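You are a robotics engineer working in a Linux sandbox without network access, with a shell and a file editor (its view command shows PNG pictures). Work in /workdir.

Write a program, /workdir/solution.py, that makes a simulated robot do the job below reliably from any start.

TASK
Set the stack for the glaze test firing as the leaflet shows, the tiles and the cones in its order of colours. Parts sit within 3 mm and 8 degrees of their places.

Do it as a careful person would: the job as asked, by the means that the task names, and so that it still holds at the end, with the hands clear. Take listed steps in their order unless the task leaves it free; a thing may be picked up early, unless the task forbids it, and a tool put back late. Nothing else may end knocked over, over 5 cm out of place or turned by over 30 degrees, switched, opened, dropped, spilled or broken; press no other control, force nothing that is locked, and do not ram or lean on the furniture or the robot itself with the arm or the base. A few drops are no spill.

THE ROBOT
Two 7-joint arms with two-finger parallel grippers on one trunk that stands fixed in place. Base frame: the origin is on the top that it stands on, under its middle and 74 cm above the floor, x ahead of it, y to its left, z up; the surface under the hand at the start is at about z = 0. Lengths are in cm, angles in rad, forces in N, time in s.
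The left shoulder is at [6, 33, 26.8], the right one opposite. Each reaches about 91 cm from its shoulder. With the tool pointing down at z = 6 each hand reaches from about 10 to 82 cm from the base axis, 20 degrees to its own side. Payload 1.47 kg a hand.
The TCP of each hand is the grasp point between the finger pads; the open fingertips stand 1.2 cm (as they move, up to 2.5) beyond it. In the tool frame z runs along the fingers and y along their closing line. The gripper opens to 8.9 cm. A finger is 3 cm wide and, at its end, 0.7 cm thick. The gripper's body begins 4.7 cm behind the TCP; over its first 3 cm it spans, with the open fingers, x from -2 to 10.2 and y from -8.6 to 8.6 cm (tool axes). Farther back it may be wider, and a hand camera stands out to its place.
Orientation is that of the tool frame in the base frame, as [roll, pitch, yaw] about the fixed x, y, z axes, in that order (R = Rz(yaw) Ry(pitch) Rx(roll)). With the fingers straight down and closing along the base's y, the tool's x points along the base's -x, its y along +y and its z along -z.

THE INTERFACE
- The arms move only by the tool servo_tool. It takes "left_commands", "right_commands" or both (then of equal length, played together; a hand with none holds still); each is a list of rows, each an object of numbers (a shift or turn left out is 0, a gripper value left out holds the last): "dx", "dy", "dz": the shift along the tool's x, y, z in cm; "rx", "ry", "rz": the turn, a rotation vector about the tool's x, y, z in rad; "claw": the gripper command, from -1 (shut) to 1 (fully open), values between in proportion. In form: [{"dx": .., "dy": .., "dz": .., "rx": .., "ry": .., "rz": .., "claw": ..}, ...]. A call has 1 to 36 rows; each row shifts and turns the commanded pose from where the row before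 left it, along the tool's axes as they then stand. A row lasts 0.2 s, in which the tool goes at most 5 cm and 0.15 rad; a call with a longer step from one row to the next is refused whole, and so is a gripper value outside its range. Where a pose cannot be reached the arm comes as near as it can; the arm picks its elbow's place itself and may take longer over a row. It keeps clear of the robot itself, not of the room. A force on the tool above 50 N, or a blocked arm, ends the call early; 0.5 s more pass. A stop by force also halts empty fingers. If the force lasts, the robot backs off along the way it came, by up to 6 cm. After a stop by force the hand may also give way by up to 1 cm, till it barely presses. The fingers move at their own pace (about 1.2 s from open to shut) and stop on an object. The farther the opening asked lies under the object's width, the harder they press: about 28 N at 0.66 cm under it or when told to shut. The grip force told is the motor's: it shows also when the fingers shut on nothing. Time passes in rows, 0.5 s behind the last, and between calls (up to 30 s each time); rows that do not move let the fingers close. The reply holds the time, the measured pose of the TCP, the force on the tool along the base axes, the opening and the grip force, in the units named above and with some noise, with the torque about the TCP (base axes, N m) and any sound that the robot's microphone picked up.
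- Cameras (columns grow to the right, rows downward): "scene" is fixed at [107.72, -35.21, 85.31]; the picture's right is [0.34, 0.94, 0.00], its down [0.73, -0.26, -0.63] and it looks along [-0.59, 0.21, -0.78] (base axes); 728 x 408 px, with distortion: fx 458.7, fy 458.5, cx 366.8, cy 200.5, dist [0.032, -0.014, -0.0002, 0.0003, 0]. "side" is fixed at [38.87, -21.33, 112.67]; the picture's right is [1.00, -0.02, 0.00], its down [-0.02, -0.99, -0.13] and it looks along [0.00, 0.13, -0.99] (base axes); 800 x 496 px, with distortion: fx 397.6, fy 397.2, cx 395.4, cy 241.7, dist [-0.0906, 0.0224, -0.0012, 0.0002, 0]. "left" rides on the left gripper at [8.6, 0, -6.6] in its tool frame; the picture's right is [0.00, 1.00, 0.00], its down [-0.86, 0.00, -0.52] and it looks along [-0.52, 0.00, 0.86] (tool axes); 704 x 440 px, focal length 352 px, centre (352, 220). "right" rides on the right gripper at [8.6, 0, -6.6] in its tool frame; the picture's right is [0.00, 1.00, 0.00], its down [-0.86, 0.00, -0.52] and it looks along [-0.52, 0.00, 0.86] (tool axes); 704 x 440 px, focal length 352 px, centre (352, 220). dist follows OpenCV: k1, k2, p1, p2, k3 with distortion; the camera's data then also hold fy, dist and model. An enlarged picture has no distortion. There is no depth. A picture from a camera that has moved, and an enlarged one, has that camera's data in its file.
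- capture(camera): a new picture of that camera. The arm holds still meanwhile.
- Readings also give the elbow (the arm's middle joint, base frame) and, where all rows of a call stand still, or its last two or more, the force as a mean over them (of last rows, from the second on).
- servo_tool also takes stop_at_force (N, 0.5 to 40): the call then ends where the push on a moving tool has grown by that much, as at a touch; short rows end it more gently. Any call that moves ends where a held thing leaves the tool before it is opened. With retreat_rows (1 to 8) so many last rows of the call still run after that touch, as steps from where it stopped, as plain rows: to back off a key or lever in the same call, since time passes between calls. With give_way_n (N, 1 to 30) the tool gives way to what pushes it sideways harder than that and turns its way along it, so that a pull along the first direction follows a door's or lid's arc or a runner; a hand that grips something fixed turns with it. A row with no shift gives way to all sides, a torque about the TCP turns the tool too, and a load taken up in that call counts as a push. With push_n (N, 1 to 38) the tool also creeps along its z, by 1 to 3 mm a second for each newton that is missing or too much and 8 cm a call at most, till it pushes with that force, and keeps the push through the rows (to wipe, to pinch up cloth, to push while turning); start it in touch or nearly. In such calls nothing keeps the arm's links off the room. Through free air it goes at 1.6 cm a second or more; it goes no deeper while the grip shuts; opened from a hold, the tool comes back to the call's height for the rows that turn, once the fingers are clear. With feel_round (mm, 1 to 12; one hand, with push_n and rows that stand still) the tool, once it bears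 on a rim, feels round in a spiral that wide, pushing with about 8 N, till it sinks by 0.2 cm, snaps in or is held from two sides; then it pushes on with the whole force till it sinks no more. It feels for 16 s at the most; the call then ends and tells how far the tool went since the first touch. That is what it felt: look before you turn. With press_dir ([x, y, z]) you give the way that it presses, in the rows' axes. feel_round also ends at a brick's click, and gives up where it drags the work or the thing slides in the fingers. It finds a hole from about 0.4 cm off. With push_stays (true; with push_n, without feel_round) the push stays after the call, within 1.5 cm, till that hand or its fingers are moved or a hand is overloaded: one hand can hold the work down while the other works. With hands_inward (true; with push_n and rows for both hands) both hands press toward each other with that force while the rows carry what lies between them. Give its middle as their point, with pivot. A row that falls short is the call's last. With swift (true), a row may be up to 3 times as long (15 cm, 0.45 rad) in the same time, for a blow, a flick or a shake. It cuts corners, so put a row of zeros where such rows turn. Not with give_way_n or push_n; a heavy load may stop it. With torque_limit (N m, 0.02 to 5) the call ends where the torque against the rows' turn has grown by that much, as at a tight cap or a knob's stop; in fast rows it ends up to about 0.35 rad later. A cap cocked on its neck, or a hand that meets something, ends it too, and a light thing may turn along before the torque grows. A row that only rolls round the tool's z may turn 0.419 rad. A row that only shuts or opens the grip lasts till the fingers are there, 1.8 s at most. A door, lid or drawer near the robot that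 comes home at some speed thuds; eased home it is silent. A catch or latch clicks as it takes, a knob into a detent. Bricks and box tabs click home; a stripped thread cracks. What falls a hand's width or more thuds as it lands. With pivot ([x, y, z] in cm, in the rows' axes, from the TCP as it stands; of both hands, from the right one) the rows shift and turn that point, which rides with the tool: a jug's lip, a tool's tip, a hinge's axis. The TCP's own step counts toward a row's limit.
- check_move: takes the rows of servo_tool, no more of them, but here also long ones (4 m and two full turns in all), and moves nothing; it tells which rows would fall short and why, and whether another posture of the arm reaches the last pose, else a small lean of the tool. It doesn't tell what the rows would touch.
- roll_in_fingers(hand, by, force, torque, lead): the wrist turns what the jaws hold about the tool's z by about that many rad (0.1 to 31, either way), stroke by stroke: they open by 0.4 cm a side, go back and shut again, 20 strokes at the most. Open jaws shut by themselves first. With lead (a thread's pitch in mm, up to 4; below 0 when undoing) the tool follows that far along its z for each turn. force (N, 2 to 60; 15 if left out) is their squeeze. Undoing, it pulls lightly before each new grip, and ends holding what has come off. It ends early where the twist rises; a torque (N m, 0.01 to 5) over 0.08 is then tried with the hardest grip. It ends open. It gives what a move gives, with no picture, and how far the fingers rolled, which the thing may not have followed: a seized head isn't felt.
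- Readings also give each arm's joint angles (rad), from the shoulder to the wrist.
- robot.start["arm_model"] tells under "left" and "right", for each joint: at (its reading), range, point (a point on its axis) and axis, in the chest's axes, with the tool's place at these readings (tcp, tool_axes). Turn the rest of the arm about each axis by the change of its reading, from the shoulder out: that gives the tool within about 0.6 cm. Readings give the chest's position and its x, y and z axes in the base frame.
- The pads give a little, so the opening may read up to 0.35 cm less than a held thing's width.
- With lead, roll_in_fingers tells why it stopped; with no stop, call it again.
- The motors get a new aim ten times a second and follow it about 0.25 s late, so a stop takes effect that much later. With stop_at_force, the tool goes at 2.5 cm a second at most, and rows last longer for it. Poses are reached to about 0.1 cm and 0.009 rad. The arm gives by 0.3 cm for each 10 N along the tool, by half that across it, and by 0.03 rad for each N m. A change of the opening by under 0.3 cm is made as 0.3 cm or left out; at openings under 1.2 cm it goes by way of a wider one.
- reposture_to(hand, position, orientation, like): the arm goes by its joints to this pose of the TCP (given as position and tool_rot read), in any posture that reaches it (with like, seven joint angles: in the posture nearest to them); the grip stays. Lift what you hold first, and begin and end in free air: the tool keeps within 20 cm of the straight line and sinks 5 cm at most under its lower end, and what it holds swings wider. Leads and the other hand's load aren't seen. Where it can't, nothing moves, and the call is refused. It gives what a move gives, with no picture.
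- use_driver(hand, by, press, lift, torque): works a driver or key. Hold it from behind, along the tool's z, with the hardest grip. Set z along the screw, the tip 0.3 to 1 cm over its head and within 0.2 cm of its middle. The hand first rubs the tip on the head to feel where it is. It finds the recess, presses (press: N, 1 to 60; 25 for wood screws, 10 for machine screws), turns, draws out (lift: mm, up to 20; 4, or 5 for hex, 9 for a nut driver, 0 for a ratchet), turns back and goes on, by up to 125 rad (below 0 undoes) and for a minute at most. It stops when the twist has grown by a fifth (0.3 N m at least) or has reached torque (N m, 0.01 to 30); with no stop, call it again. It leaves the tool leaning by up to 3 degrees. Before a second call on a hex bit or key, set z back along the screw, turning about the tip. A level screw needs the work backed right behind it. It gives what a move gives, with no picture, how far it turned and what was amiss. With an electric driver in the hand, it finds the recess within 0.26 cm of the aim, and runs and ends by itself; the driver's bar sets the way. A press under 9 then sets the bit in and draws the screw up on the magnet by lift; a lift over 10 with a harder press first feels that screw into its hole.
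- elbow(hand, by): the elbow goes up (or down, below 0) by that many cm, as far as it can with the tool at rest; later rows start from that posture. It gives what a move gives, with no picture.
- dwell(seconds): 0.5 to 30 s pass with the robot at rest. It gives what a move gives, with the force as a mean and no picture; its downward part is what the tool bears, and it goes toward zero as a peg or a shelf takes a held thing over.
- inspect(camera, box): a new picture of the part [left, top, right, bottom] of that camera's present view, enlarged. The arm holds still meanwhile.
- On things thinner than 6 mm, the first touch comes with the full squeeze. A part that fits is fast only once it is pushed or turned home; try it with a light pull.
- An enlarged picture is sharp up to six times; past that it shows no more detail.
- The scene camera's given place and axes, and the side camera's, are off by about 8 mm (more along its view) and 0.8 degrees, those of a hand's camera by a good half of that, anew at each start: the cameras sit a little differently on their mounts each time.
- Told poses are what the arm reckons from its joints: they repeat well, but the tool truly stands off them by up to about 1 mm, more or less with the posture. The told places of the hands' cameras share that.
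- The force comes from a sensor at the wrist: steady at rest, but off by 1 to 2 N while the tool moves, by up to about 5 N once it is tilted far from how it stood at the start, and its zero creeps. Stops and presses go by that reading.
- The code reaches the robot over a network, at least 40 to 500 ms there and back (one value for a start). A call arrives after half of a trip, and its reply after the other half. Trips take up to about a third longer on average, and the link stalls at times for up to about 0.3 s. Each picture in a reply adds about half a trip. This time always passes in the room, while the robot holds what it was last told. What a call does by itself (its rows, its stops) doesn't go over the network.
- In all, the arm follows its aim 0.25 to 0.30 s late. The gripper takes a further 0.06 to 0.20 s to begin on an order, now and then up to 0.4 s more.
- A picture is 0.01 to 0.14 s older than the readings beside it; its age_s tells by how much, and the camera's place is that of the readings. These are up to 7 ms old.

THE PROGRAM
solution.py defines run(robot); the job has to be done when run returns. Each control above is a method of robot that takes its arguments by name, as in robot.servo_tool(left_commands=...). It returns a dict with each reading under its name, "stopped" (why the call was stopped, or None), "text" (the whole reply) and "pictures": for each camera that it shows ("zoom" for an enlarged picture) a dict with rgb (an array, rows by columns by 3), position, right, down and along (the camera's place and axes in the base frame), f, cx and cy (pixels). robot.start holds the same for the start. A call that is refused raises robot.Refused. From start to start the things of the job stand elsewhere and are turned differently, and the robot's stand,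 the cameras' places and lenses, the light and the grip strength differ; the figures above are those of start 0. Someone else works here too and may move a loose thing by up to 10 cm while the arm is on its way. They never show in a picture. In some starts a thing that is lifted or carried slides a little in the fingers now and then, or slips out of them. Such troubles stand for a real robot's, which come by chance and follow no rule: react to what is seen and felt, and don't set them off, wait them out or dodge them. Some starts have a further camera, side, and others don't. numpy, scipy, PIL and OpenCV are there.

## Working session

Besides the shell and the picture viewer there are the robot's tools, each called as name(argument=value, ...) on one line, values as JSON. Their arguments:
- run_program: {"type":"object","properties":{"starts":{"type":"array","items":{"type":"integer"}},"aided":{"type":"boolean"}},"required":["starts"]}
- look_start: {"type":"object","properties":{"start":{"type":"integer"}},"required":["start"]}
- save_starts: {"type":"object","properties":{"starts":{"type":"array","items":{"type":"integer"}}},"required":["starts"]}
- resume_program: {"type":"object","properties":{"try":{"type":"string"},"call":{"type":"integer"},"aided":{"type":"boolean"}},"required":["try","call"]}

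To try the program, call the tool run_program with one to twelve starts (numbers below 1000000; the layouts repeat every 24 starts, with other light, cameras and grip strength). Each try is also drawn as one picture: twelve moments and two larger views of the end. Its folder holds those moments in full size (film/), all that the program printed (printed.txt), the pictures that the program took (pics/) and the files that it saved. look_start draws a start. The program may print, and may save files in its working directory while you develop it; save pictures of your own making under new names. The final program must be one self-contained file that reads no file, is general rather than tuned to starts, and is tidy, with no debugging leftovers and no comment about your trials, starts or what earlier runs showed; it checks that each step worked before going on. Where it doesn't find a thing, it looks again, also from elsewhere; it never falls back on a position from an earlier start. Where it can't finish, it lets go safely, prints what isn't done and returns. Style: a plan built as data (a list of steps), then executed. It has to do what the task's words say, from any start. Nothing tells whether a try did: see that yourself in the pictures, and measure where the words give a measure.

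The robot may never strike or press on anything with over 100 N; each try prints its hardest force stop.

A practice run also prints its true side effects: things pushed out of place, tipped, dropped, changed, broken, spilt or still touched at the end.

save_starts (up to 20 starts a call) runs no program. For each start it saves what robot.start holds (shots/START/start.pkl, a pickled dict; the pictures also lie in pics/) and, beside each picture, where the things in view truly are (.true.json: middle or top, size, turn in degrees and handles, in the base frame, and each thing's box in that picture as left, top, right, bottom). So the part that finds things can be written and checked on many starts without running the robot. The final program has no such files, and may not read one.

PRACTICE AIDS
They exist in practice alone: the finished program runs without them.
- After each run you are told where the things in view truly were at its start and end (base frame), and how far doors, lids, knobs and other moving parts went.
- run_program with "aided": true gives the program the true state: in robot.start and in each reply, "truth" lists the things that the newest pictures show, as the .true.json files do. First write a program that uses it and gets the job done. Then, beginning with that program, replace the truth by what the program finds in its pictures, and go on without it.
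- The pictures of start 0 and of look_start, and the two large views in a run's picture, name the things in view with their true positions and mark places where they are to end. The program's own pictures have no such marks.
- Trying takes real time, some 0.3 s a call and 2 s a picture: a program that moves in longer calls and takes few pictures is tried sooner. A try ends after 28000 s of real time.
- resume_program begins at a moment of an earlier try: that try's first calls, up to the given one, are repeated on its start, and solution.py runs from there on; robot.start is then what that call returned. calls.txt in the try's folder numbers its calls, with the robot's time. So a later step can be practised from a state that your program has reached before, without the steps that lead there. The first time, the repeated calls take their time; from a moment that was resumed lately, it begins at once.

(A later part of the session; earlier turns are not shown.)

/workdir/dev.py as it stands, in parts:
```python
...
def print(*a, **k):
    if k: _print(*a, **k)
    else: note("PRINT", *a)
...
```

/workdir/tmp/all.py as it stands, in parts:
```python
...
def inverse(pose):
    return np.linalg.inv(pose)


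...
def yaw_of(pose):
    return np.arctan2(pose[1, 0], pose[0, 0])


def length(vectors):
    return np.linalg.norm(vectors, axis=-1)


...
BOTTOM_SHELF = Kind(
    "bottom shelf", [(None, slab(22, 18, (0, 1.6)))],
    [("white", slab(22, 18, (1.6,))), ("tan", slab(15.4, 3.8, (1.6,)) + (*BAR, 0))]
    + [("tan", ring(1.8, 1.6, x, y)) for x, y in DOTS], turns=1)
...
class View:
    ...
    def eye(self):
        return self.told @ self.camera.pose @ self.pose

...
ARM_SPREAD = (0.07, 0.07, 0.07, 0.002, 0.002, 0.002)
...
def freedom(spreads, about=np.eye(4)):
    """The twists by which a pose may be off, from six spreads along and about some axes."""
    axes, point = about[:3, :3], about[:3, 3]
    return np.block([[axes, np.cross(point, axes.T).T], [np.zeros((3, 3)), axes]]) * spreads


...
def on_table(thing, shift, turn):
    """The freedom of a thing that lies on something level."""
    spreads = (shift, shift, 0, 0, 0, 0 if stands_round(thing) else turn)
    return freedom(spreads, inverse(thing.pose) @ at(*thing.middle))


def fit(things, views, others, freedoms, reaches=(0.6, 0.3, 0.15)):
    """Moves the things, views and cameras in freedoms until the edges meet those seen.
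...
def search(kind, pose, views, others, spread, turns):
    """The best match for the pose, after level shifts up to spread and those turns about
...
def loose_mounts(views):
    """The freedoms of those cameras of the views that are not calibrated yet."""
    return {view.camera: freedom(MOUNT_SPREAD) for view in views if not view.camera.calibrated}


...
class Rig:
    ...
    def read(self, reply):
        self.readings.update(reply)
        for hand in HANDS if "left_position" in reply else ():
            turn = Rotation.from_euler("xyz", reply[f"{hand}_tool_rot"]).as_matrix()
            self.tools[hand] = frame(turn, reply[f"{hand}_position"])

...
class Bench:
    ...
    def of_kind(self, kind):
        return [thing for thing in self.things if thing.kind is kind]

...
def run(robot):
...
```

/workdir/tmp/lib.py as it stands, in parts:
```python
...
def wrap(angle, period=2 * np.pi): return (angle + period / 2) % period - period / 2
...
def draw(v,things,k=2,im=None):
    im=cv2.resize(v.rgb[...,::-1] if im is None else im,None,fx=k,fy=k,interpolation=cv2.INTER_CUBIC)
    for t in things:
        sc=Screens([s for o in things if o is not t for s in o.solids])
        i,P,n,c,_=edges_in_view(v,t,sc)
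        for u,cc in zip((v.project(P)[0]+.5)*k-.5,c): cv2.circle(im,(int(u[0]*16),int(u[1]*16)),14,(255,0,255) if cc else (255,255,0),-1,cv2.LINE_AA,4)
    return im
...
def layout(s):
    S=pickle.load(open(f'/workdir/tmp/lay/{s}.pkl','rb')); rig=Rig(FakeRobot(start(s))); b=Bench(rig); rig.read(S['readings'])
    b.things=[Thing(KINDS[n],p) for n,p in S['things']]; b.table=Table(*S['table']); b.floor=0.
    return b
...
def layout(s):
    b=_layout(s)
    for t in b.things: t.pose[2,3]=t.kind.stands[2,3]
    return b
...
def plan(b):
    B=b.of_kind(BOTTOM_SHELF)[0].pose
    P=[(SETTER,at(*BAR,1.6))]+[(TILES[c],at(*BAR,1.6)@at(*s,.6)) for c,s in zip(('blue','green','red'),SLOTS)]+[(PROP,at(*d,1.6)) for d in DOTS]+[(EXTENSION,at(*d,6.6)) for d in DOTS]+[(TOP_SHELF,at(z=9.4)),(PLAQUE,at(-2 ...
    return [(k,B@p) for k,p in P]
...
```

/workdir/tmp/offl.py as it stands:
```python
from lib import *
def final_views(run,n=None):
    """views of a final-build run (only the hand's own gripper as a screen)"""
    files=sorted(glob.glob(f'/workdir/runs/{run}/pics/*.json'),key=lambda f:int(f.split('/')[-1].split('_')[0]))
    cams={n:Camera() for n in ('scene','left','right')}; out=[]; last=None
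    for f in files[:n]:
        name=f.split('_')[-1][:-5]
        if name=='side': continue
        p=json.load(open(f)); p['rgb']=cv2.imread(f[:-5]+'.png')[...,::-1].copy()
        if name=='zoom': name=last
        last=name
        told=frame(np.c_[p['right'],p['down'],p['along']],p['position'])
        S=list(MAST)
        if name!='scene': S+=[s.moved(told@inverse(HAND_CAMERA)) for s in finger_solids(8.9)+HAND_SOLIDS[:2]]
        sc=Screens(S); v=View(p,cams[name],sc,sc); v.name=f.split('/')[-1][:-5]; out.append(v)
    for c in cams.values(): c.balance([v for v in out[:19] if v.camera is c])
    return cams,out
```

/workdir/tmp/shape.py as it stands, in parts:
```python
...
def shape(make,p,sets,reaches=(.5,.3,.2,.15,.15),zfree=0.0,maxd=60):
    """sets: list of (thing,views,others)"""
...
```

```bash
cd /workdir && cat runs/034_start162/printed.txt; sed -n 1,414p src/80_handler.py
```

```text
The stack is set as the leaflet shows it.
# ------------------------------------------------------------- picking up and setting down

TOUCH = 4.0             # N; a guarded move ends at this force
HOVER = 1.0             # the last look is taken this far above where a part first touches
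EMPTY_JAWS = 0.3        # jaws that stand closer than this hold nothing
SMALL_TURNS = [-0.15, 0, 0.15]
SLIDES = (0, 0.6, 1.2, 2.0, 2.8, 3.6)       # a load is sought this much lower in the fingers
# Where a part that sits on a rim is tried next: along the camera's view, and across it.
HOPS = [(0, 0), (0.2, 0), (-0.2, 0), (0.1, 0.2), (-0.1, -0.2), (0.4, 0), (-0.4, 0),
        (-0.1, 0.2), (0.1, -0.2), (0.6, 0), (-0.6, 0)]


class Place(namedtuple("Place", "base offset")):
    """Where a part is to stand: in the axes of the thing under it, or else on the table."""

    @property
    def pose(self):
        return self.base.pose @ self.offset if self.base else self.offset


class Lost(Trouble):
    """A thing is not where it was thought to be."""

    def __init__(self, thing, message):
        super().__init__(f"the {thing.kind.name} {message}")
        self.thing = thing


class Gauge:
    """Measures things from close by: on the table, in the stack and in the fingers."""

    def __init__(self, bench):
        self.bench, self.rig = bench, bench.rig
        self.looks = {}     # how the thing in each hand last showed to that hand's camera

    def track(self, thing, views):
        """Measures a loose thing again; if it fits badly, also looks round about.

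        If its edges show badly but its colours tell that it is still there, its pose is kept.
        """
        if thing.kind is TOP_SHELF:
            return self.confirm(thing, views)
        others = self.bench.others(thing)
        turns = [0] if stands_round(thing) or thing.kind.turns == 3 else SMALL_TURNS
        score, found = search(thing.kind, thing.pose, views, others, 1.5, turns)
        unmoved = Thing(thing.kind, thing.pose)
        support, found = max(((settle(trial, views, others, 0.2), trial) for trial in (found, unmoved)),
                             key=lambda result: result[0].share)
        note("  track", thing.kind.name, round(score, 2), round(support.share, 2), support.count, (found.pose - thing.pose)[:2, 3].round(2), off(found))  #D
        if support.share < 0.6 or gap(found.pose, thing.pose)[0] > 0.8:
            area = self.bench.table.area(0.5, thing.middle, 13)
            stand = at(*-thing.middle[:2]) @ thing.pose
            for rival in find(thing.kind, [stand], views, others, area):
                better = settle(rival, views, others)
                note("  rival", round(better.share, 2), better.count, (rival.pose - thing.pose)[:2, 3].round(2), off(rival))  #D
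                if better.share > support.share + 0.05:
                    score, found, support = 1, rival, better
        if score > 0.2 and support.share > 0.4:
            thing.pose = aligned(thing.kind, found.pose, thing.pose)
        elif score < 0.4 or gap(found.pose, thing.pose)[0] > 0.8:
            raise Lost(thing, "is not where it was")

    def confirm(self, shelf, views):
        """Measures the top shelf where it should be; a close view shows too little to seek it."""
        others, seen = self.bench.others(shelf), Thing(TOP_SHELF, shelf.pose)
        share, screens = settle(seen, views, others).share, Screens(solids_of(others))
        rival = search(TOP_SHELF, shelf.pose, views, others, 10, SMALL_TURNS)[1]
        here, there = (match(TOP_SHELF, trial.pose, grid(0.1, 1), views, screens, 0.3).max()
                       for trial in (seen, rival))
        note("  confirm top shelf", round(share, 2), round(here, 2), round(there, 2), (seen.pose - shelf.pose)[:2, 3].round(2), off(seen))  #D
        if there > here + 0.15 or max(share, here) < 0.45:
            raise Lost(shelf, "is not where it was")
        if share > 0.45:
            shelf.pose = aligned(TOP_SHELF, seen.pose, shelf.pose)

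    def refit(self, thing, views):
        """The support for a thing that is known to a few millimetres, and the change in its pose."""
        results, others = [], self.bench.others(thing)
        for shift in (0, -0.25, 0.25) if thing.kind in (SETTER, PLAQUE) else (0,):
            trial = Thing(thing.kind, thing.pose @ at(shift))
            support = fit_one(trial, views, others, on_table(trial, 0.2, 0.05), (0.4, 0.2, 0.15))
            results.append((support.share - 0.04 * abs(shift), support, trial.pose))
        _, support, pose = max(results, key=lambda result: result[0])
        note("  refit", thing.kind.name, round(support.share, 2), support.count, (pose - thing.pose)[:2, 3].round(2), off(Thing(thing.kind, pose)))  #D
        return support, pose @ inverse(thing.pose) if support.share > 0.3 else np.eye(4)

    def anchor(self, thing, views):
        """Moves the whole stack to where these views show the shelf that a thing is on.

        That takes up the error of the arm's reckoning, so that it cancels between two things.
        """
        while thing.kind not in (BOTTOM_SHELF, TOP_SHELF):
            thing = thing.place.base
        support, change = self.refit(thing, views)
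        self.bench.shift(self.bench.of_kind(BOTTOM_SHELF)[0], change)
        return support

    def measure(self, thing, views):
        """Measures a thing after all that is under it, down to its shelf. Returns its support.

        A prop with its extension is measured as one, by the extension, which shows better.
        """
        if thing.kind in (BOTTOM_SHELF, TOP_SHELF):
            return self.anchor(thing, views)
        foot = thing.place.base if thing.kind is EXTENSION and thing.place else thing
        head = [foot, *self.bench.riders(foot)][-1] if foot.kind is PROP else foot
        if foot.place:
            self.measure(foot.place.base, views)
        support, change = self.refit(head, views)
        self.bench.shift(foot, change)
        foot.pose = at(*(head.pose - foot.pose)[:2, 3]) @ foot.pose
        return support

    def look_round(self, things, sides):
        """Measures things against each other in views from so many sides. Returns their supports."""
        yaws = yaw_of(things[0].pose) + np.pi / 4 + np.arange(sides) * 2 * np.pi / sides
        views = list(filter(None, (self.bench.look_at(things, (24, 36), yaw=yaw) for yaw in yaws)))
        for view in views:
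            view.screens = view.bare
        if things[0].kind is BOTTOM_SHELF:
            self.anchor(things[0], views)
        rest = {rider: inverse(rider.place.base.pose) @ rider.pose
                for rider in self.bench.riders(things[0]) if rider not in things}
        freedoms = {view: freedom(ARM_SPREAD) for view in views}
        for thing in things:
            sagging = freedom((0.6, 0.6, 0.4, 0.04, 0.04, 0.06))
            freedoms[thing] = on_table(thing, 0.2, 0.05) if thing in self.bench.things else sagging
            if thing.kind is TOP_SHELF and not self.bench.riders(thing):
                self.find_shelf(thing, views, freedoms[thing])
        supports = fit(things, views, self.bench.things, freedoms, (0.4, 0.3, 0.15, 0.15))
        for rider, offset in rest.items():
            rider.pose = rider.place.base.pose @ offset
        note("  round", len(views), [(t.kind.name[:3], round(s.share, 2), s.count) for t, s in supports.items()], off(things[0]), off(things[-1]))  #D
        return supports

    def find_shelf(self, shelf, views, spread):
        """Fits the top shelf, both from where it should be and from where its colours gather."""
        others = self.bench.others(shelf)

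        def share(trial):
            return fit_one(trial, views, others, spread, (1.2, 0.8, 0.5, 0.3, 0.15)).share

        found = search(TOP_SHELF, shelf.pose, views, others, max(SLIDES), SMALL_TURNS)[1]
        shelf.pose = max(Thing(TOP_SHELF, shelf.pose), found, key=share).pose

    def watch(self, hand, bases):
        """Measures the shelf that a hand holds, and any base for it, with the other hand's camera."""
        for sides in (2 + len(bases), 4):
            (held,) = self.rig.carried([hand])
            if self.look_round([*bases, held], sides)[held].share > 0.6:
                self.rig.loads[hand].pose = inverse(self.rig.tool(hand)) @ held.pose
                return

    def open_view(self, hand):
        """A view in which what the hands hold hides nothing."""
        view = self.rig.view(hand)
        view.screens = view.bare
        return view

    def memorise(self, hand, view, along):
        """Notes how a load shows to its hand's camera. It may be off that far along the jaws."""
        load, (seen,) = self.rig.loads[hand], self.rig.carried([hand])
        level = inverse(load.pose) @ self.plumb(hand)
        spreads = freedom((along, 0.15, 0.02, 0.01, 0, 0.02), level)
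        fit_one(seen, [view], self.bench.things, spreads, (0.3, 0.15, 0.15))
        d = inverse(self.rig.tool(hand)) @ seen.pose @ inverse(load.pose)  #D
        note("  memorise", d[:3, 3].round(2), rotation_vector(d[:3, :3]).round(3), off(seen))  #D
        load.pose = inverse(self.rig.tool(hand)) @ seen.pose
        self.looks[hand] = as_seen(seen, view, self.bench.things)

    def plumb(self, hand):
        """The tool's axes, turned about the jaws' line until z points down."""
        tool = self.rig.tool(hand)
        return frame(spin(1, -np.arctan2(tool[2, 0], -tool[2, 2])))

    def look(self, hand, afresh=False):
        """Takes a view with a hand's camera, and measures in it how far the load has slid."""
        view, load, (held,) = self.open_view(hand), self.rig.loads[hand], self.rig.carried([hand])
        tool, plumb = self.rig.tool(hand), self.plumb(hand)
        sliding = freedom((0.1, 0.05, 0.8, 0.01, 0.02, 0.02), inverse(load.pose) @ plumb)
        trials = [(0, 0 * sliding, (0.15,))]
        trials += [(drop, sliding, (0.8, 0.5, 0.3, 0.15, 0.15)) for drop in SLIDES]
        results = []
        for drop, spread, reaches in trials:
            seen = Thing(self.looks[hand], tool @ plumb @ at(z=drop) @ inverse(plumb) @ load.pose)
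            share, count = fit_one(seen, [view], self.bench.things, spread, reaches)
            prior = -0.02 * drop if spread.any() else 0.015 + 1.5 / (count + 5)
            results.append((share + prior, seen.pose))
        held.pose = max(results, key=lambda result: result[0])[1]
        d = inverse(tool) @ held.pose @ inverse(load.pose)  #D
        note("  in hand", [round(r[0], 2) for r in results], d[:3, 3].round(2), rotation_vector(d[:3, :3]).round(3), off(held))  #D
        load.pose = inverse(tool) @ held.pose
        if afresh:
            self.memorise(hand, view, 0.08)
        view.screens = self.rig.screens()
        return view


class Handler:
    """Picks parts up and sets them down, guided by the hand cameras."""

    def __init__(self, bench):
        self.bench, self.rig, self.gauge = bench, bench.rig, Gauge(bench)
        self.replanned = set()      # things that were once found off their planned station

    def reach(self, hand, poses, pace=1.5, guard=None):
        """Moves the tool through the poses, and checks that it gets there."""
        for _ in range(3):
            stopped = self.rig.glide(hand, poses, pace, guard)
            if stopped:
                raise Trouble(f"the {hand} hand was stopped: {stopped}")
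            if self.rig.on_aim(hand):
                return
            poses = poses[-1:]
        distance, angle = gap(self.rig.tool(hand), poses[-1])
        if distance > 0.4 or angle > 0.05:
            raise Trouble(f"the {hand} hand falls short")

    def withdraw(self, hand):
        """Takes a hand that is among the things back to where it has room."""
        space, tool = self.bench.space_now(hand), self.rig.tool(hand)
        if space.hand_room(tool[None])[0] < TRAVEL_ROOM - 0.5:
            ways = np.array([[at(z=up * n) @ tool @ at(z=-back * n) for n in range(1, 7)]
                             for up, back in ((1.3, 0), (0, 1.3), (0.9, 0.9))])
            self.rig.glide(hand, max(ways, key=lambda way: space.hand_room(way).sum()), 1.0)

    def check_hold(self, hand):
        """Makes sure that a load is still there; after a stop, the jaws first get time to shut."""
        load = self.rig.loads[hand]
        if self.rig.readings.get("stopped"):
            self.rig.jaws(hand, 0)
        if self.rig.width(hand) < EMPTY_JAWS:
            self.let_go(hand, FULL_OPENING / 2)
            raise Lost(load, "has slipped out of the fingers")

    def grasp(self, thing, leg):
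        """Goes to a thing and grips it.

        Returns how far it stood off the planned station, or None if that has to be planned anew.
        """
        hand, station, planned = leg.hand, leg.station, thing.pose
        self.rig.jaws(hand, station.opening)
        self.bench.go(leg)
        stages = (station.empty[-2:0:-1], 1.5, None), (station.empty[:1], 0.3, TOUCH + 2)
        for poses, pace, guard in stages:
            if not thing.place:
                self.gauge.track(thing, [self.rig.view(hand)])
            elif thing.kind is not TOP_SHELF:
                self.gauge.anchor(thing, [self.rig.view(hand)])
            shift = thing.pose @ inverse(planned)
            distance, angle = gap(thing.pose, planned)
            room = self.bench.space_now(hand).hand_room(shift @ station.empty).min()
            if distance > 1.5 or angle > 0.2 or room < -0.05:
                note("  replan", distance, angle, room)  #D
                if thing in self.replanned:
                    self.bench.shun(leg)
                self.replanned.add(thing)
                self.reach(hand, [station.empty[-1]])
                return None
            self.reach(hand, shift @ poses, pace, guard)
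        miss = (inverse(self.rig.tool(hand)) @ shift @ station.empty[0])[:3, 3]
        self.rig.jaws(hand, 0)
        note("  gripped", self.rig.width(hand), self.rig.readings[hand + "_finger_force"], miss.round(2), self.rig.readings[hand + "_contact_force"])  #D
        if not -0.45 < self.rig.width(hand) - station.grip.width < (4 if station.grip.wedge else 0.3):
            self.rig.jaws(hand, station.opening)
            self.reach(hand, shift @ station.empty[1:])
            raise Lost(thing, "is not gripped as planned")
        self.bench.things.remove(thing)
        thing.pose, thing.place = at(miss[0], 0, miss[2]) @ inverse(station.grip.tool), None
        self.rig.loads[hand] = thing
        if thing.kind is not TOP_SHELF:
            self.gauge.memorise(hand, self.gauge.open_view(hand), 0.2 if station.grip.askew else 0.02)
        return shift

    def pick(self, thing, leg):
        """Goes to a thing, grips it and lifts it, unless that has to be planned anew."""
        shift = self.grasp(thing, leg)
        if shift is not None:
            self.reach(leg.hand, shift @ leg.station.loaded[1:], 0.8)
            self.check_hold(leg.hand)

    def nudge(self, thing, leg, place):
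        """Grips a thing that stands nearly at its place and shifts it there, with what stands on it."""
        riders = {rider: inverse(thing.pose) @ rider.pose for rider in self.bench.riders(thing)}
        if self.grasp(thing, leg) is None:
            return
        tool = self.rig.tool(leg.hand)
        pose = tool @ thing.pose
        wanted = at(*place.pose[:2, 3], pose[2, 3], yaw_of(aligned(thing.kind, place.pose, pose)))
        goal = wanted @ inverse(at(*pose[:3, 3], yaw_of(pose))) @ tool
        if thing.kind is TOP_SHELF:
            self.rig.glide(leg.hand, at(z=2 * HOVER) @ [tool, goal], 0.2)
        self.rig.glide(leg.hand, [at(z=0.05) @ goal], 0.1, 2 * TOUCH)
        self.release(leg, place)
        for rider, offset in riders.items():
            rider.pose = thing.pose @ offset

    def hover(self, leg, place, target):
        """Brings a load to just above its place; target() gives the tool's pose there."""
        hand, station, views = leg.hand, leg.station, []
        for n in range(4):
            if self.rig.loads[hand].kind is not TOP_SHELF:
                views.append(self.gauge.look(hand, afresh=not n))
                if place.base and doubtful(self.gauge.measure(place.base, views)):
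                    raise Lost(place.base, "is not where it was")
            elif not n:
                self.gauge.watch(hand, [place.base])
                self.bench.clear_for(hand, station)
                space = self.bench.space(hand, station.opening, None, self.bench.things)
                if space.hand_room(target(0) @ inverse(station.empty[0]) @ station.empty).min() < -0.05:
                    raise Trouble("the shelf has shifted in the fingers")
            miss = ((target() - self.rig.tool(hand)) @ self.rig.loads[hand].pose)[:2, 3]
            note("  hover", n, miss.round(2))  #D
            if n and length(miss) < 0.15:
                return
            way = [] if n else list(target(0) @ inverse(station.loaded[0]) @ station.loaded[-2:0:-1])
            stopped = self.rig.glide(hand, way + [at(z=HOVER) @ target()], 1.0, 2 * TOUCH)
            self.check_hold(hand)
            if stopped:
                self.reach(hand, [at(z=HOVER) @ self.rig.tool(hand)])

    def put(self, leg, place):
        """Carries the load along a leg, sets it down at a place and lets go."""
        hand, load = leg.hand, self.rig.loads[leg.hand]
        planned, sink = leg.station.loaded[0] @ load.pose, SINKS.get(load.kind, 0) * bool(place.base)

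        def target(height=sink):
            return at(z=height) @ aligned(load.kind, place.pose, planned) @ inverse(load.pose)

        self.bench.go(leg)
        self.check_hold(hand)
        self.hover(leg, place, target)
        across = at(yaw=np.arctan2(-target(0)[0, 1], target(0)[1, 1]))
        for hop in HOPS if sink else HOPS[:1]:
            aside = at(*across[:2, :2] @ hop)
            self.rig.glide(hand, aside @ [target(sink + 0.4), target(-0.35)], 0.12, TOUCH)
            high = (self.rig.tool(hand) @ load.pose - place.pose)[2, 3]
            note("  down", hop, round(high, 2), bool(self.rig.readings["stopped"]), self.rig.readings[hand + "_contact_force"])  #D
            self.check_hold(hand)
            if high < 0.5 or not place.base:
                break
            self.reach(hand, [aside @ target(max(sink, high) + 0.4)], 0.3)
        else:
            raise Trouble(f"the {load.kind.name} does not go down")
        if sink and place.base.kind is not PROP:
            self.drag_back(hand, place)
        self.release(leg, place)

    def drag_back(self, hand, place):
        """Draws a light base that has given way back to its own place, by the part set into it."""
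        for _ in range(3):
            self.gauge.measure(place.base, [self.rig.view(hand)])
            miss = (place.base.place.pose @ place.offset - place.pose)[:2, 3]
            note("  drag", miss.round(2))  #D
            goal = at(*miss) @ self.rig.tool(hand)
            if length(miss) < 0.11 or self.rig.glide(hand, [goal], 0.1, 2 * TOUCH):
                return
            self.bench.shift(place.base, at(*miss / 2))

    def release(self, leg, place):
        """Lets go of a load that stands at the height of its place, and takes the hand away."""
        hand, station = leg.hand, leg.station
        load = self.rig.loads[hand]
        self.let_go(hand, station.opening)
        pose, rest = aligned(load.kind, load.pose, place.pose), frame(place.pose[:3, :3])
        load.pose = at(*pose[:2, 3], place.pose[2, 3], yaw_of(pose @ inverse(rest))) @ rest
        load.place = place if place.base else None
        self.reach(hand, self.rig.tool(hand) @ inverse(station.empty[0]) @ station.empty[1:], 1.0)

    def let_go(self, hand, opening):
        load = self.rig.loads[hand]
        load.pose = self.rig.tool(hand) @ load.pose
        self.rig.loads[hand] = None
        self.bench.things.append(load)
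        self.rig.jaws(hand, opening)

    def lower(self, hand):
        """Lowers a load just where it is, until something bears it, and lets go."""
        tool = self.rig.tool(hand)
        self.rig.glide(hand, [at(z=-tool[2, 3]) @ tool], 0.4, TOUCH)
        self.let_go(hand, min(self.rig.width(hand) + PLAY, FULL_OPENING))

    def hand_over(self, leg, station):
        """Brings the shelf to where the other hand takes it at its station."""
        giver, taker = leg.hand, other_hand(leg.hand)
        shelf = self.rig.loads[giver]
        self.bench.go(leg)
        self.reach(giver, leg.station.loaded[-2::-1])
        self.check_hold(giver)
        self.gauge.watch(giver, [])
        planned = station.loaded[0] @ inverse(station.grip.tool)
        pose = aligned(TOP_SHELF, self.rig.tool(giver) @ shelf.pose, planned)
        shift = pose @ inverse(planned)
        self.rig.jaws(taker, station.opening + 1)
        self.bench.travel(taker, [station.empty_posture])
        self.reach(taker, shift @ station.empty[-2:0:-1])
        self.reach(taker, [shift @ station.empty[0]], 0.4, TOUCH + 2)
        self.rig.jaws(taker, 0)
        note("  both", self.rig.width(taker), self.rig.readings[taker + "_contact_force"])  #D
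        if abs(self.rig.width(taker) - station.grip.width) > 0.4:
            self.rig.jaws(taker, station.opening + 1)
            self.reach(taker, shift @ station.empty[1:])
            raise Trouble("the other hand did not get hold of the shelf")
        shelf.pose = inverse(self.rig.tool(taker)) @ pose
        self.rig.loads[giver], self.rig.loads[taker] = None, shelf
        self.rig.jaws(giver, station.opening + 1)
        self.reach(giver, self.rig.tool(giver) @ inverse(leg.station.empty[0]) @ leg.station.empty[1:])


def doubtful(support):
    """Whether enough of a thing's edges are in view to tell that they are not where they should be."""
    return support.count > 30 and support.share < 0.3
```

```bash
cd /workdir && grep -h "sought" runs/02[5-9]*/log.txt runs/03*/log.txt | python -c "
import sys,re
v=[]
for l in sys.stdin:
    c=eval(l.split('sought')[1]); 
    if c: v.append(max(x[-1] for x in c))
print(sorted(v))"; ls runs/034_start162/pics/*.png | tail -22 | xargs -n1 basename | tr '\n' ' '
```

```text
[0.67, 0.76, 0.79, 0.8, 0.8, 0.82, 0.83, 0.83, 0.83, 0.84, 0.85]
566_right.png 569_right.png 571_right.png 577_right.png 580_right.png 582_right.png 584_right.png 587_right.png 591_left.png 593_left.png 596_left.png 600_left.png 602_left.png 607_left.png 609_left.png 611_left.png 613_left.png 615_right.png 624_left.png 626_left.png 629_left.png 633_left.png 
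```

```bash
cd /workdir/tmp && export OMP_NUM_THREADS=1 && cat > endm.py <<'EOF'
"""end state of a final-build run, measured from its last pictures: python endm.py RUN..."""
from offl import *
import builtins
def endm(run,last=4,show=False):
    s=int(run.split('start')[1]); cams,vs=final_views(run)
    b=layout(s%24); shelf=b.of_kind(BOTTOM_SHELF)[0]
    sv=[v for v in vs[:19] if v.camera is not cams['scene'] and v.rgb.shape[1]==704 and v.focal[0]<500]
    sv=[v for v in sv if length(v.eye[:3,3]-shelf.middle)>20][:17]
    fr={shelf:on_table(shelf,3,.3),**loose_mounts(sv)}
    fit([shelf],sv,b.things,fr,(3,2,1.2,.8,.5)); fr.update({v:freedom(ARM_SPREAD) for v in sv}); sh=fit([shelf],sv,b.things,fr,(.4,.3,.15,.15))[shelf]
    done=[]
    for k,goal in plan(b):
        th=[t for t in b.of_kind(k) if t not in done][0];done.append(th); th.pose=goal
    rel=[inverse(shelf.pose)@t.pose for t in done]
    views=vs[-last:]; up=[shelf]+done[10:]
    fr={v:freedom(ARM_SPREAD) for v in views}; fr.update({t:on_table(t,.3,.05) for t in up})
    sup=fit(up,views,b.things,fr,(.6,.4,.3,.15,.15))
    out=[]
    for t,r in list(zip(done,rel))[10:]:
        d=inverse(shelf.pose)@t.pose; out.append(f"{t.kind.name[:4]} ({d[0,3]-r[0,3]:+.2f},{d[1,3]-r[1,3]:+.2f}) {length((d-r)[:2,3]):.2f} {np.degrees(wrap(yaw_of(d)-yaw_of(r),2*np.pi/max(t.kind.turns,1)))*bool(t.kind.turns):+.1f}d s{sup[t].share:.2f}")
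    print(run,f'cal{sh.share:.2f} bs{sup[shelf].share:.2f}/{sup[shelf].count}',' | '.join(out),flush=True)
    if show:
        ims=[draw(v,up,1) for v in views]; cv2.imwrite('a.png',np.vstack([np.hstack(ims[i:i+2]) for i in (0,2)]))
if __name__=='__main__':
    for pre in sys.argv[1:]:
        for r in sorted(glob.glob(f'/workdir/runs/{pre}*')): endm(r.split('/')[-1],show=len(sys.argv)==2)
EOF
python endm.py 034_start162
```

```text
034_start162 cal0.93 bs0.00/0 top  (+0.13,+0.12) 0.17 -0.1d s0.96 | plaq (+0.21,+0.10) 0.23 +1.3d s0.86 | yell (+0.03,+0.07) 0.07 +1.1d s0.84 | pink (-0.05,+0.05) 0.07 +2.1d s0.80 | grey (+0.06,+0.14) 0.15 +1.7d s0.83 | cup (+0.16,-0.14) 0.21 +0.0d s0.76
```

View /workdir/tmp/a.png

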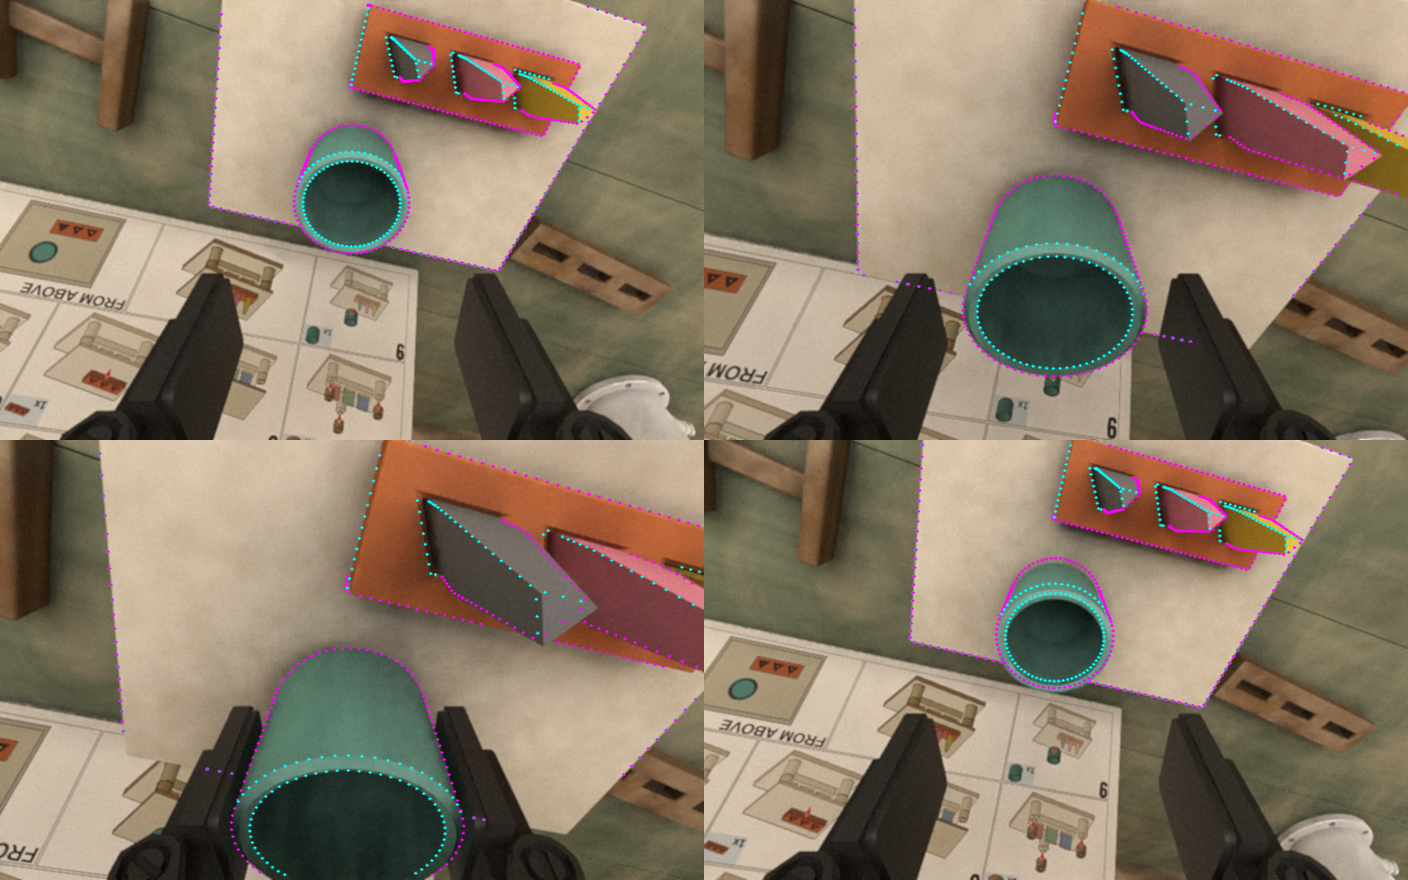

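```bash
cd /workdir/tmp && export OMP_NUM_THREADS=1 && python - <<'EOF'
s=open('endm.py').read()
s=s.replace("views=vs[-last:];","""calls=[l.split()[-1] for l in open(f'/workdir/runs/{run}/calls.txt') if l[0].isdigit()]
    caps=[i for i,c in enumerate(calls) if c in('capture','inspect')]; hv=[v for v in vs if not v.name.startswith('000')]
    look=[v for i,v in zip(caps,hv) if calls[i-1]=='reposture_to' and calls[i+1:i+2]!=['servo_tool'] or calls[i-1]=='reposture_to' and length(v.eye[:3,3]-done[10].middle)>24]
    views=look[-last:]; print([v.name for v in views],'then',len(hv)-1-hv.index(views[-1]));""")
open('endm.py','w').write(s)
EOF
(python endm.py 034_start15 034_start160 034_start161 > e1.txt 2>&1 &) ; python endm.py 034_start162 034_start163 034_start164 034_start166 034_start167 > e2.txt 2>&1; sleep 25; cat e1.txt e2.txt
```

```text
['473_right', '475_right', '477_right', '479_right'] then 4
034_start156 cal0.95 bs0.87/670 top  (+0.06,-0.00) 0.06 -0.1d s0.97 | plaq (+0.19,+0.01) 0.19 +0.3d s0.80 | yell (+0.20,-0.01) 0.20 -0.2d s0.82 | pink (+0.18,-0.07) 0.20 +2.3d s0.76 | grey (+0.16,-0.07) 0.18 +1.4d s0.77 | cup (-0.01,-0.00) 0.01 +0.0d s0.93
['481_right', '483_right', '485_right', '487_right'] then 0
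034_start157 cal0.95 bs0.97/583 top  (-0.02,-0.07) 0.07 -0.1d s0.98 | plaq (-0.07,+0.01) 0.07 -0.7d s0.80 | yell (-0.04,+0.12) 0.13 -0.6d s0.82 | pink (+0.02,-0.03) 0.04 -0.7d s0.81 | grey (-0.11,-0.07) 0.13 -0.2d s0.78 | cup (+0.07,+0.01) 0.07 +0.0d s0.92
['485_right', '487_right', '489_right', '491_right'] then 4
034_start158 cal0.93 bs0.85/613 top  (+0.07,-0.02) 0.07 -0.2d s0.97 | plaq (+0.16,+0.08) 0.18 +0.2d s0.87 | yell (+0.16,+0.11) 0.19 -0.6d s0.79 | pink (+0.16,+0.05) 0.17 -0.3d s0.74 | grey (+0.17,+0.07) 0.18 -0.1d s0.81 | cup (-0.10,+0.03) 0.10 +0.0d s0.89
['488_left', '491_left', '495_left', '499_left'] then 0
034_start159 cal0.95 bs0.92/643 top  (+0.03,-0.04) 0.05 +0.1d s0.98 | plaq (+0.00,-0.08) 0.08 -0.2d s0.89 | yell (-0.04,-0.00) 0.04 +0.3d s0.82 | pink (-0.04,-0.04) 0.06 -1.4d s0.78 | grey (-0.03,-0.10) 0.11 -0.3d s0.86 | cup (-0.02,-0.09) 0.09 +0.0d s0.93
['499_left', '501_left', '503_left', '505_left'] then 0
034_start160 cal0.94 bs0.89/717 top  (+0.07,-0.07) 0.10 -0.2d s0.97 | plaq (+0.09,-0.03) 0.10 +0.0d s0.78 | yell (+0.03,-0.07) 0.07 -0.4d s0.83 | pink (+0.19,-0.07) 0.21 -1.2d s0.81 | grey (+0.11,-0.02) 0.12 -0.6d s0.85 | cup (-0.09,-0.11) 0.14 +0.0d s0.94
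['478_left', '480_left', '482_left', '484_left'] then 0
034_start161 cal0.95 bs0.91/637 top  (+0.02,+0.05) 0.05 -0.0d s0.98 | plaq (-0.01,+0.09) 0.09 +0.1d s0.86 | yell (-0.00,+0.12) 0.12 +0.7d s0.72 | pink (-0.03,+0.13) 0.14 +0.2d s0.75 | grey (+0.05,+0.04) 0.06 -0.0d s0.84 | cup (-0.01,+0.01) 0.01 -0.0d s0.95
['609_left', '611_left', '613_left', '615_right'] then 4
034_start162 cal0.93 bs0.94/648 top  (+0.12,+0.11) 0.16 -0.2d s0.98 | plaq (+0.14,+0.09) 0.17 +1.2d s0.83 | yell (+0.08,+0.06) 0.11 +1.2d s0.82 | pink (+0.09,+0.07) 0.11 +0.2d s0.77 | grey (+0.11,+0.13) 0.17 +1.2d s0.84 | cup (+0.13,-0.15) 0.20 -0.0d s0.94
['493_left', '495_left', '497_left', '499_left'] then 0
034_start163 cal0.94 bs0.92/619 top  (-0.03,-0.01) 0.04 -0.3d s0.97 | plaq (-0.05,-0.01) 0.05 +0.9d s0.80 | yell (-0.05,-0.06) 0.08 +1.3d s0.83 | pink (-0.14,-0.02) 0.14 +2.5d s0.78 | grey (-0.09,+0.05) 0.10 +2.0d s0.78 | cup (-0.14,-0.02) 0.14 -0.0d s0.94
['543_left', '545_left', '547_left', '549_left'] then 8
034_start164 cal0.96 bs0.91/565 top  (+0.14,+0.03) 0.15 -0.1d s0.98 | plaq (+0.02,+0.16) 0.16 +0.2d s0.83 | yell (-0.08,+0.10) 0.13 +0.2d s0.85 | pink (-0.05,+0.12) 0.14 +0.6d s0.75 | grey (+0.05,+0.15) 0.16 -0.6d s0.82 | cup (+0.12,-0.18) 0.22 +0.0d s0.94
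['508_left', '510_left', '513_right', '515_right'] then 0
034_start166 cal0.93 bs0.94/492 top  (-0.01,+0.01) 0.01 -0.3d s0.98 | plaq (-0.05,-0.03) 0.06 +0.6d s0.89 | yell (+0.00,+0.00) 0.00 +0.3d s0.83 | pink (-0.01,-0.08) 0.08 -1.1d s0.80 | grey (+0.03,-0.07) 0.08 +0.8d s0.86 | cup (-0.06,+0.02) 0.07 +0.0d s0.96
['555_right', '558_right', '560_right', '562_left'] then 4
034_start167 cal0.94 bs0.91/727 top  (-0.05,+0.05) 0.07 +0.0d s0.96 | plaq (-0.12,+0.03) 0.12 +0.6d s0.79 | yell (-0.12,+0.05) 0.13 +0.7d s0.83 | pink (-0.21,-0.02) 0.22 +0.7d s0.81 | grey (-0.21,+0.00) 0.21 +0.8d s0.81 | cup (+0.06,-0.23) 0.24 -0.0d s0.92
```

```bash
cd /workdir && for f in runs/029_*/log.txt runs/032_*/log.txt runs/033_*/log.txt; do grep -E "NUDGE|DONE" $f | grep -A1 NUDGE | grep -v "^--" | sed 's/^\[[^]]*\] //' | cut -d' ' -f1-5 | tr '\n' ';' | sed "s|^|$(basename $(dirname $f)) |"; echo; done | grep NUDGE | cut -c1-330; cat runs/029_*/log.txt runs/032_*/log.txt runs/033_*/log.txt | grep DONE | python -c "
import sys,re,collections,numpy as np
d=collections.defaultdict(list)
for l in sys.stdin:
    m=re.search(r'DONE (.*?) \[([\d.]+)\]',l)
    if m: d[re.sub(r' \d|yellow |pink |grey |red |green |blue ','',m[1])].append(float(m[2]))
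for k,v in d.items(): v=np.array(v); print(k,len(v),np.percentile(v,[50,75,90,100]).round(2),(v>=.13).mean().round(2),(v>=.16).mean().round(2))"; cd tmp; python t106.py 029 032 033 2>&1 | tail -15
```

```text
029_start120 NUDGE prop 3 0.17 right;DONE prop 3 [0.06];NUDGE plaque 0.27 left 4;DONE plaque [0.06];
029_start121 NUDGE prop 3 0.2 left;DONE prop 3 [0.04];NUDGE plaque 0.21 right 4;DONE plaque [0.05];
029_start124 NUDGE prop 1 0.24 left;DONE prop 1 [0.15];
029_start125 NUDGE setter 0.16 right 4;DONE setter [0.13];NUDGE prop 1 0.27 right;DONE prop 1 [0.04];NUDGE prop 1 0.25 right;DONE prop 1 [0.17];NUDGE prop 1 0.17 right;DONE prop 1 [0.1];NUDGE plaque 0.32 right 4;DONE plaque [0.17];NUDGE plaque 0.17 right 4;DONE plaque [0.06];
029_start126 NUDGE prop 1 0.27 left;DONE prop 1 [0.03];NUDGE prop 2 0.18 right;DONE prop 2 [0.04];NUDGE prop 3 0.19 left;DONE prop 3 [0.09];NUDGE cup 0.21 left 1;DONE cup [0.02];
029_start127 NUDGE prop 1 0.18 right;DONE prop 1 [0.09];
029_start128 NUDGE prop 2 0.27 right;DONE prop 2 [0.06];
029_start130 NUDGE prop 3 0.27 left;DONE prop 3 [0.18];NUDGE prop 3 0.18 left;DONE prop 3 [0.15];NUDGE prop 3 0.21 left;DONE prop 3 [0.09];NUDGE plaque 0.17 right 4;DONE plaque [0.07];NUDGE cup 0.21 right 1;DONE cup [0.06];
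029_start131 NUDGE plaque 0.18 right 4;DONE plaque [0.04];NUDGE cup 0.22 right 1;DONE cup [0.07];
032_start110 NUDGE cup 0.18 right 1;DONE cup [0.08];
032_start119 NUDGE prop 2 0.18 left;DONE prop 2 [0.06];NUDGE cup 0.16 left 1;DONE cup [0.13];NUDGE cup 0.16 left 1;DONE cup [0.06];
032_start124 NUDGE prop 2 0.17 left;DONE prop 2 [0.05];NUDGE prop 3 0.22 right;DONE prop 3 [0.13];
032_start134 NUDGE prop 2 0.17 left;DONE prop 2 [0.03];NUDGE prop 3 0.21 right;DONE prop 3 [0.08];
032_start139 NUDGE plaque 0.19 right 4;DONE plaque [0.03];
032_start141 NUDGE prop 1 0.16 right;DONE prop 1 [0.06];NUDGE cup 0.26 right 1;DONE cup [0.08];
033_start144 NUDGE setter 0.3 left 3;DONE setter [0.1];NUDGE prop 3 0.24 right;DONE prop 3 [0.04];
033_start145 NUDGE prop 2 0.27 right;DONE prop 2 [0.07];NUDGE prop 3 0.3 left;DONE prop 3 [0.06];
033_start146 NUDGE prop 1 0.19 right;DONE prop 1 [0.08];NUDGE prop 3 0.16 left;DONE prop 3 [0.07];
033_start149 NUDGE prop 1 0.19 left;DONE prop 1 [0.07];
033_start150 NUDGE prop 2 0.2 right;DONE prop 2 [0.07];NUDGE prop 3 0.2 left;DONE prop 3 [0.04];NUDGE prop 1 0.3 left;DONE prop 1 [0.17];NUDGE prop 1 0.17 left;DONE prop 1 [0.04];NUDGE prop 2 0.29 right;DONE prop 2 [0.07];
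033_start151 NUDGE cup 0.18 right 1;DONE cup [0.09];
033_start152 NUDGE prop 2 0.17 right;DONE prop 2 [0.09];NUDGE plaque 0.2 right 4;DONE plaque [0.08];
033_start153 NUDGE top shelf 0.18 right;DONE top shelf [0.06];
033_start154 NUDGE prop 3 0.18 left;DONE prop 3 [0.03];NUDGE prop 2 0.28 right;DONE prop 2 [0.1];NUDGE prop 1 0.21 right;DONE prop 1 [0.08];NUDGE plaque 0.41 right 4;DONE plaque [0.1];NUDGE plaque 0.16 right 4;DONE plaque [0.14];NUDGE cup 0.17 right 1;DONE cup [0.05];
033_start155 NUDGE prop 1 0.17 right;DONE prop 1 [0.05];
setter 32 [0.05 0.08 0.1  0.16] 0.06 0.03
tile 90 [0.05 0.07 0.1  0.15] 0.01 0.0
prop 126 [0.08 0.12 0.16 0.27] 0.24 0.14
extension 90 [0.   0.   0.01 0.01] 0.0 0.0
top shelf 31 [0.07 0.1  0.13 0.18] 0.13 0.03
plaque 40 [0.08 0.1  0.13 0.18] 0.15 0.05
cone 97 [0.14 0.19 0.25 0.5 ] 0.6 0.41
cup 39 [0.08 0.12 0.16 0.22] 0.21 0.13
blue    30 mean [-0.    0.03] std [0.07 0.06] worst [(0.18, '33:150'), (0.15, '29:130'), (0.15, '33:144')]
ext0    30 mean [-0. -0.] std [0.08 0.1 ] worst [(0.23, '33:145'), (0.2, '29:120'), (0.19, '33:148')]
ext1    30 mean [0.01 0.04] std [0.07 0.08] worst [(0.2, '29:127'), (0.18, '29:124'), (0.17, '32:139')]
ext2    30 mean [-0.01 -0.01] std [0.06 0.08] worst [(0.22, '33:148'), (0.21, '33:155'), (0.17, '33:150')]
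green   30 mean [-0.    0.02] std [0.06 0.07] worst [(0.2, '29:121'), (0.16, '33:144'), (0.15, '29:125')]
grey    30 mean [0.05 0.  ] std [0.09 0.07] worst [(0.24, '32:134'), (0.22, '29:128'), (0.19, '29:125')]
pink    30 mean [0.04 0.01] std [0.08 0.08] worst [(0.22, '33:145'), (0.2, '29:120'), (0.18, '32:124')]
plq     30 mean [0.05 0.02] std [0.06 0.06] worst [(0.2, '29:120'), (0.16, '33:145'), (0.16, '32:134')]
prop0   30 mean [ 0.01 -0.02] std [0.06 0.07] worst [(0.2, '29:120'), (0.16, '29:124'), (0.15, '29:129')]
prop1   30 mean [0.02 0.02] std [0.05 0.06] worst [(0.15, '29:124'), (0.14, '33:151'), (0.13, '29:129')]
prop2   30 mean [-0. -0.] std [0.06 0.08] worst [(0.2, '32:124'), (0.16, '29:125'), (0.16, '33:151')]
red     30 mean [0.02 0.01] std [0.07 0.06] worst [(0.17, '29:125'), (0.14, '29:124'), (0.13, '29:129')]
set     30 mean [-0.01  0.02] std [0.05 0.05] worst [(0.16, '33:144'), (0.13, '29:127'), (0.13, '33:146')]
top     30 mean [0.03 0.02] std [0.05 0.06] worst [(0.15, '33:150'), (0.15, '29:131'), (0.14, '32:141')]
yellow  30 mean [ 0.05 -0.01] std [0.08 0.1 ] worst [(0.24, '33:146'), (0.22, '33:145'), (0.21, '32:141')]
```

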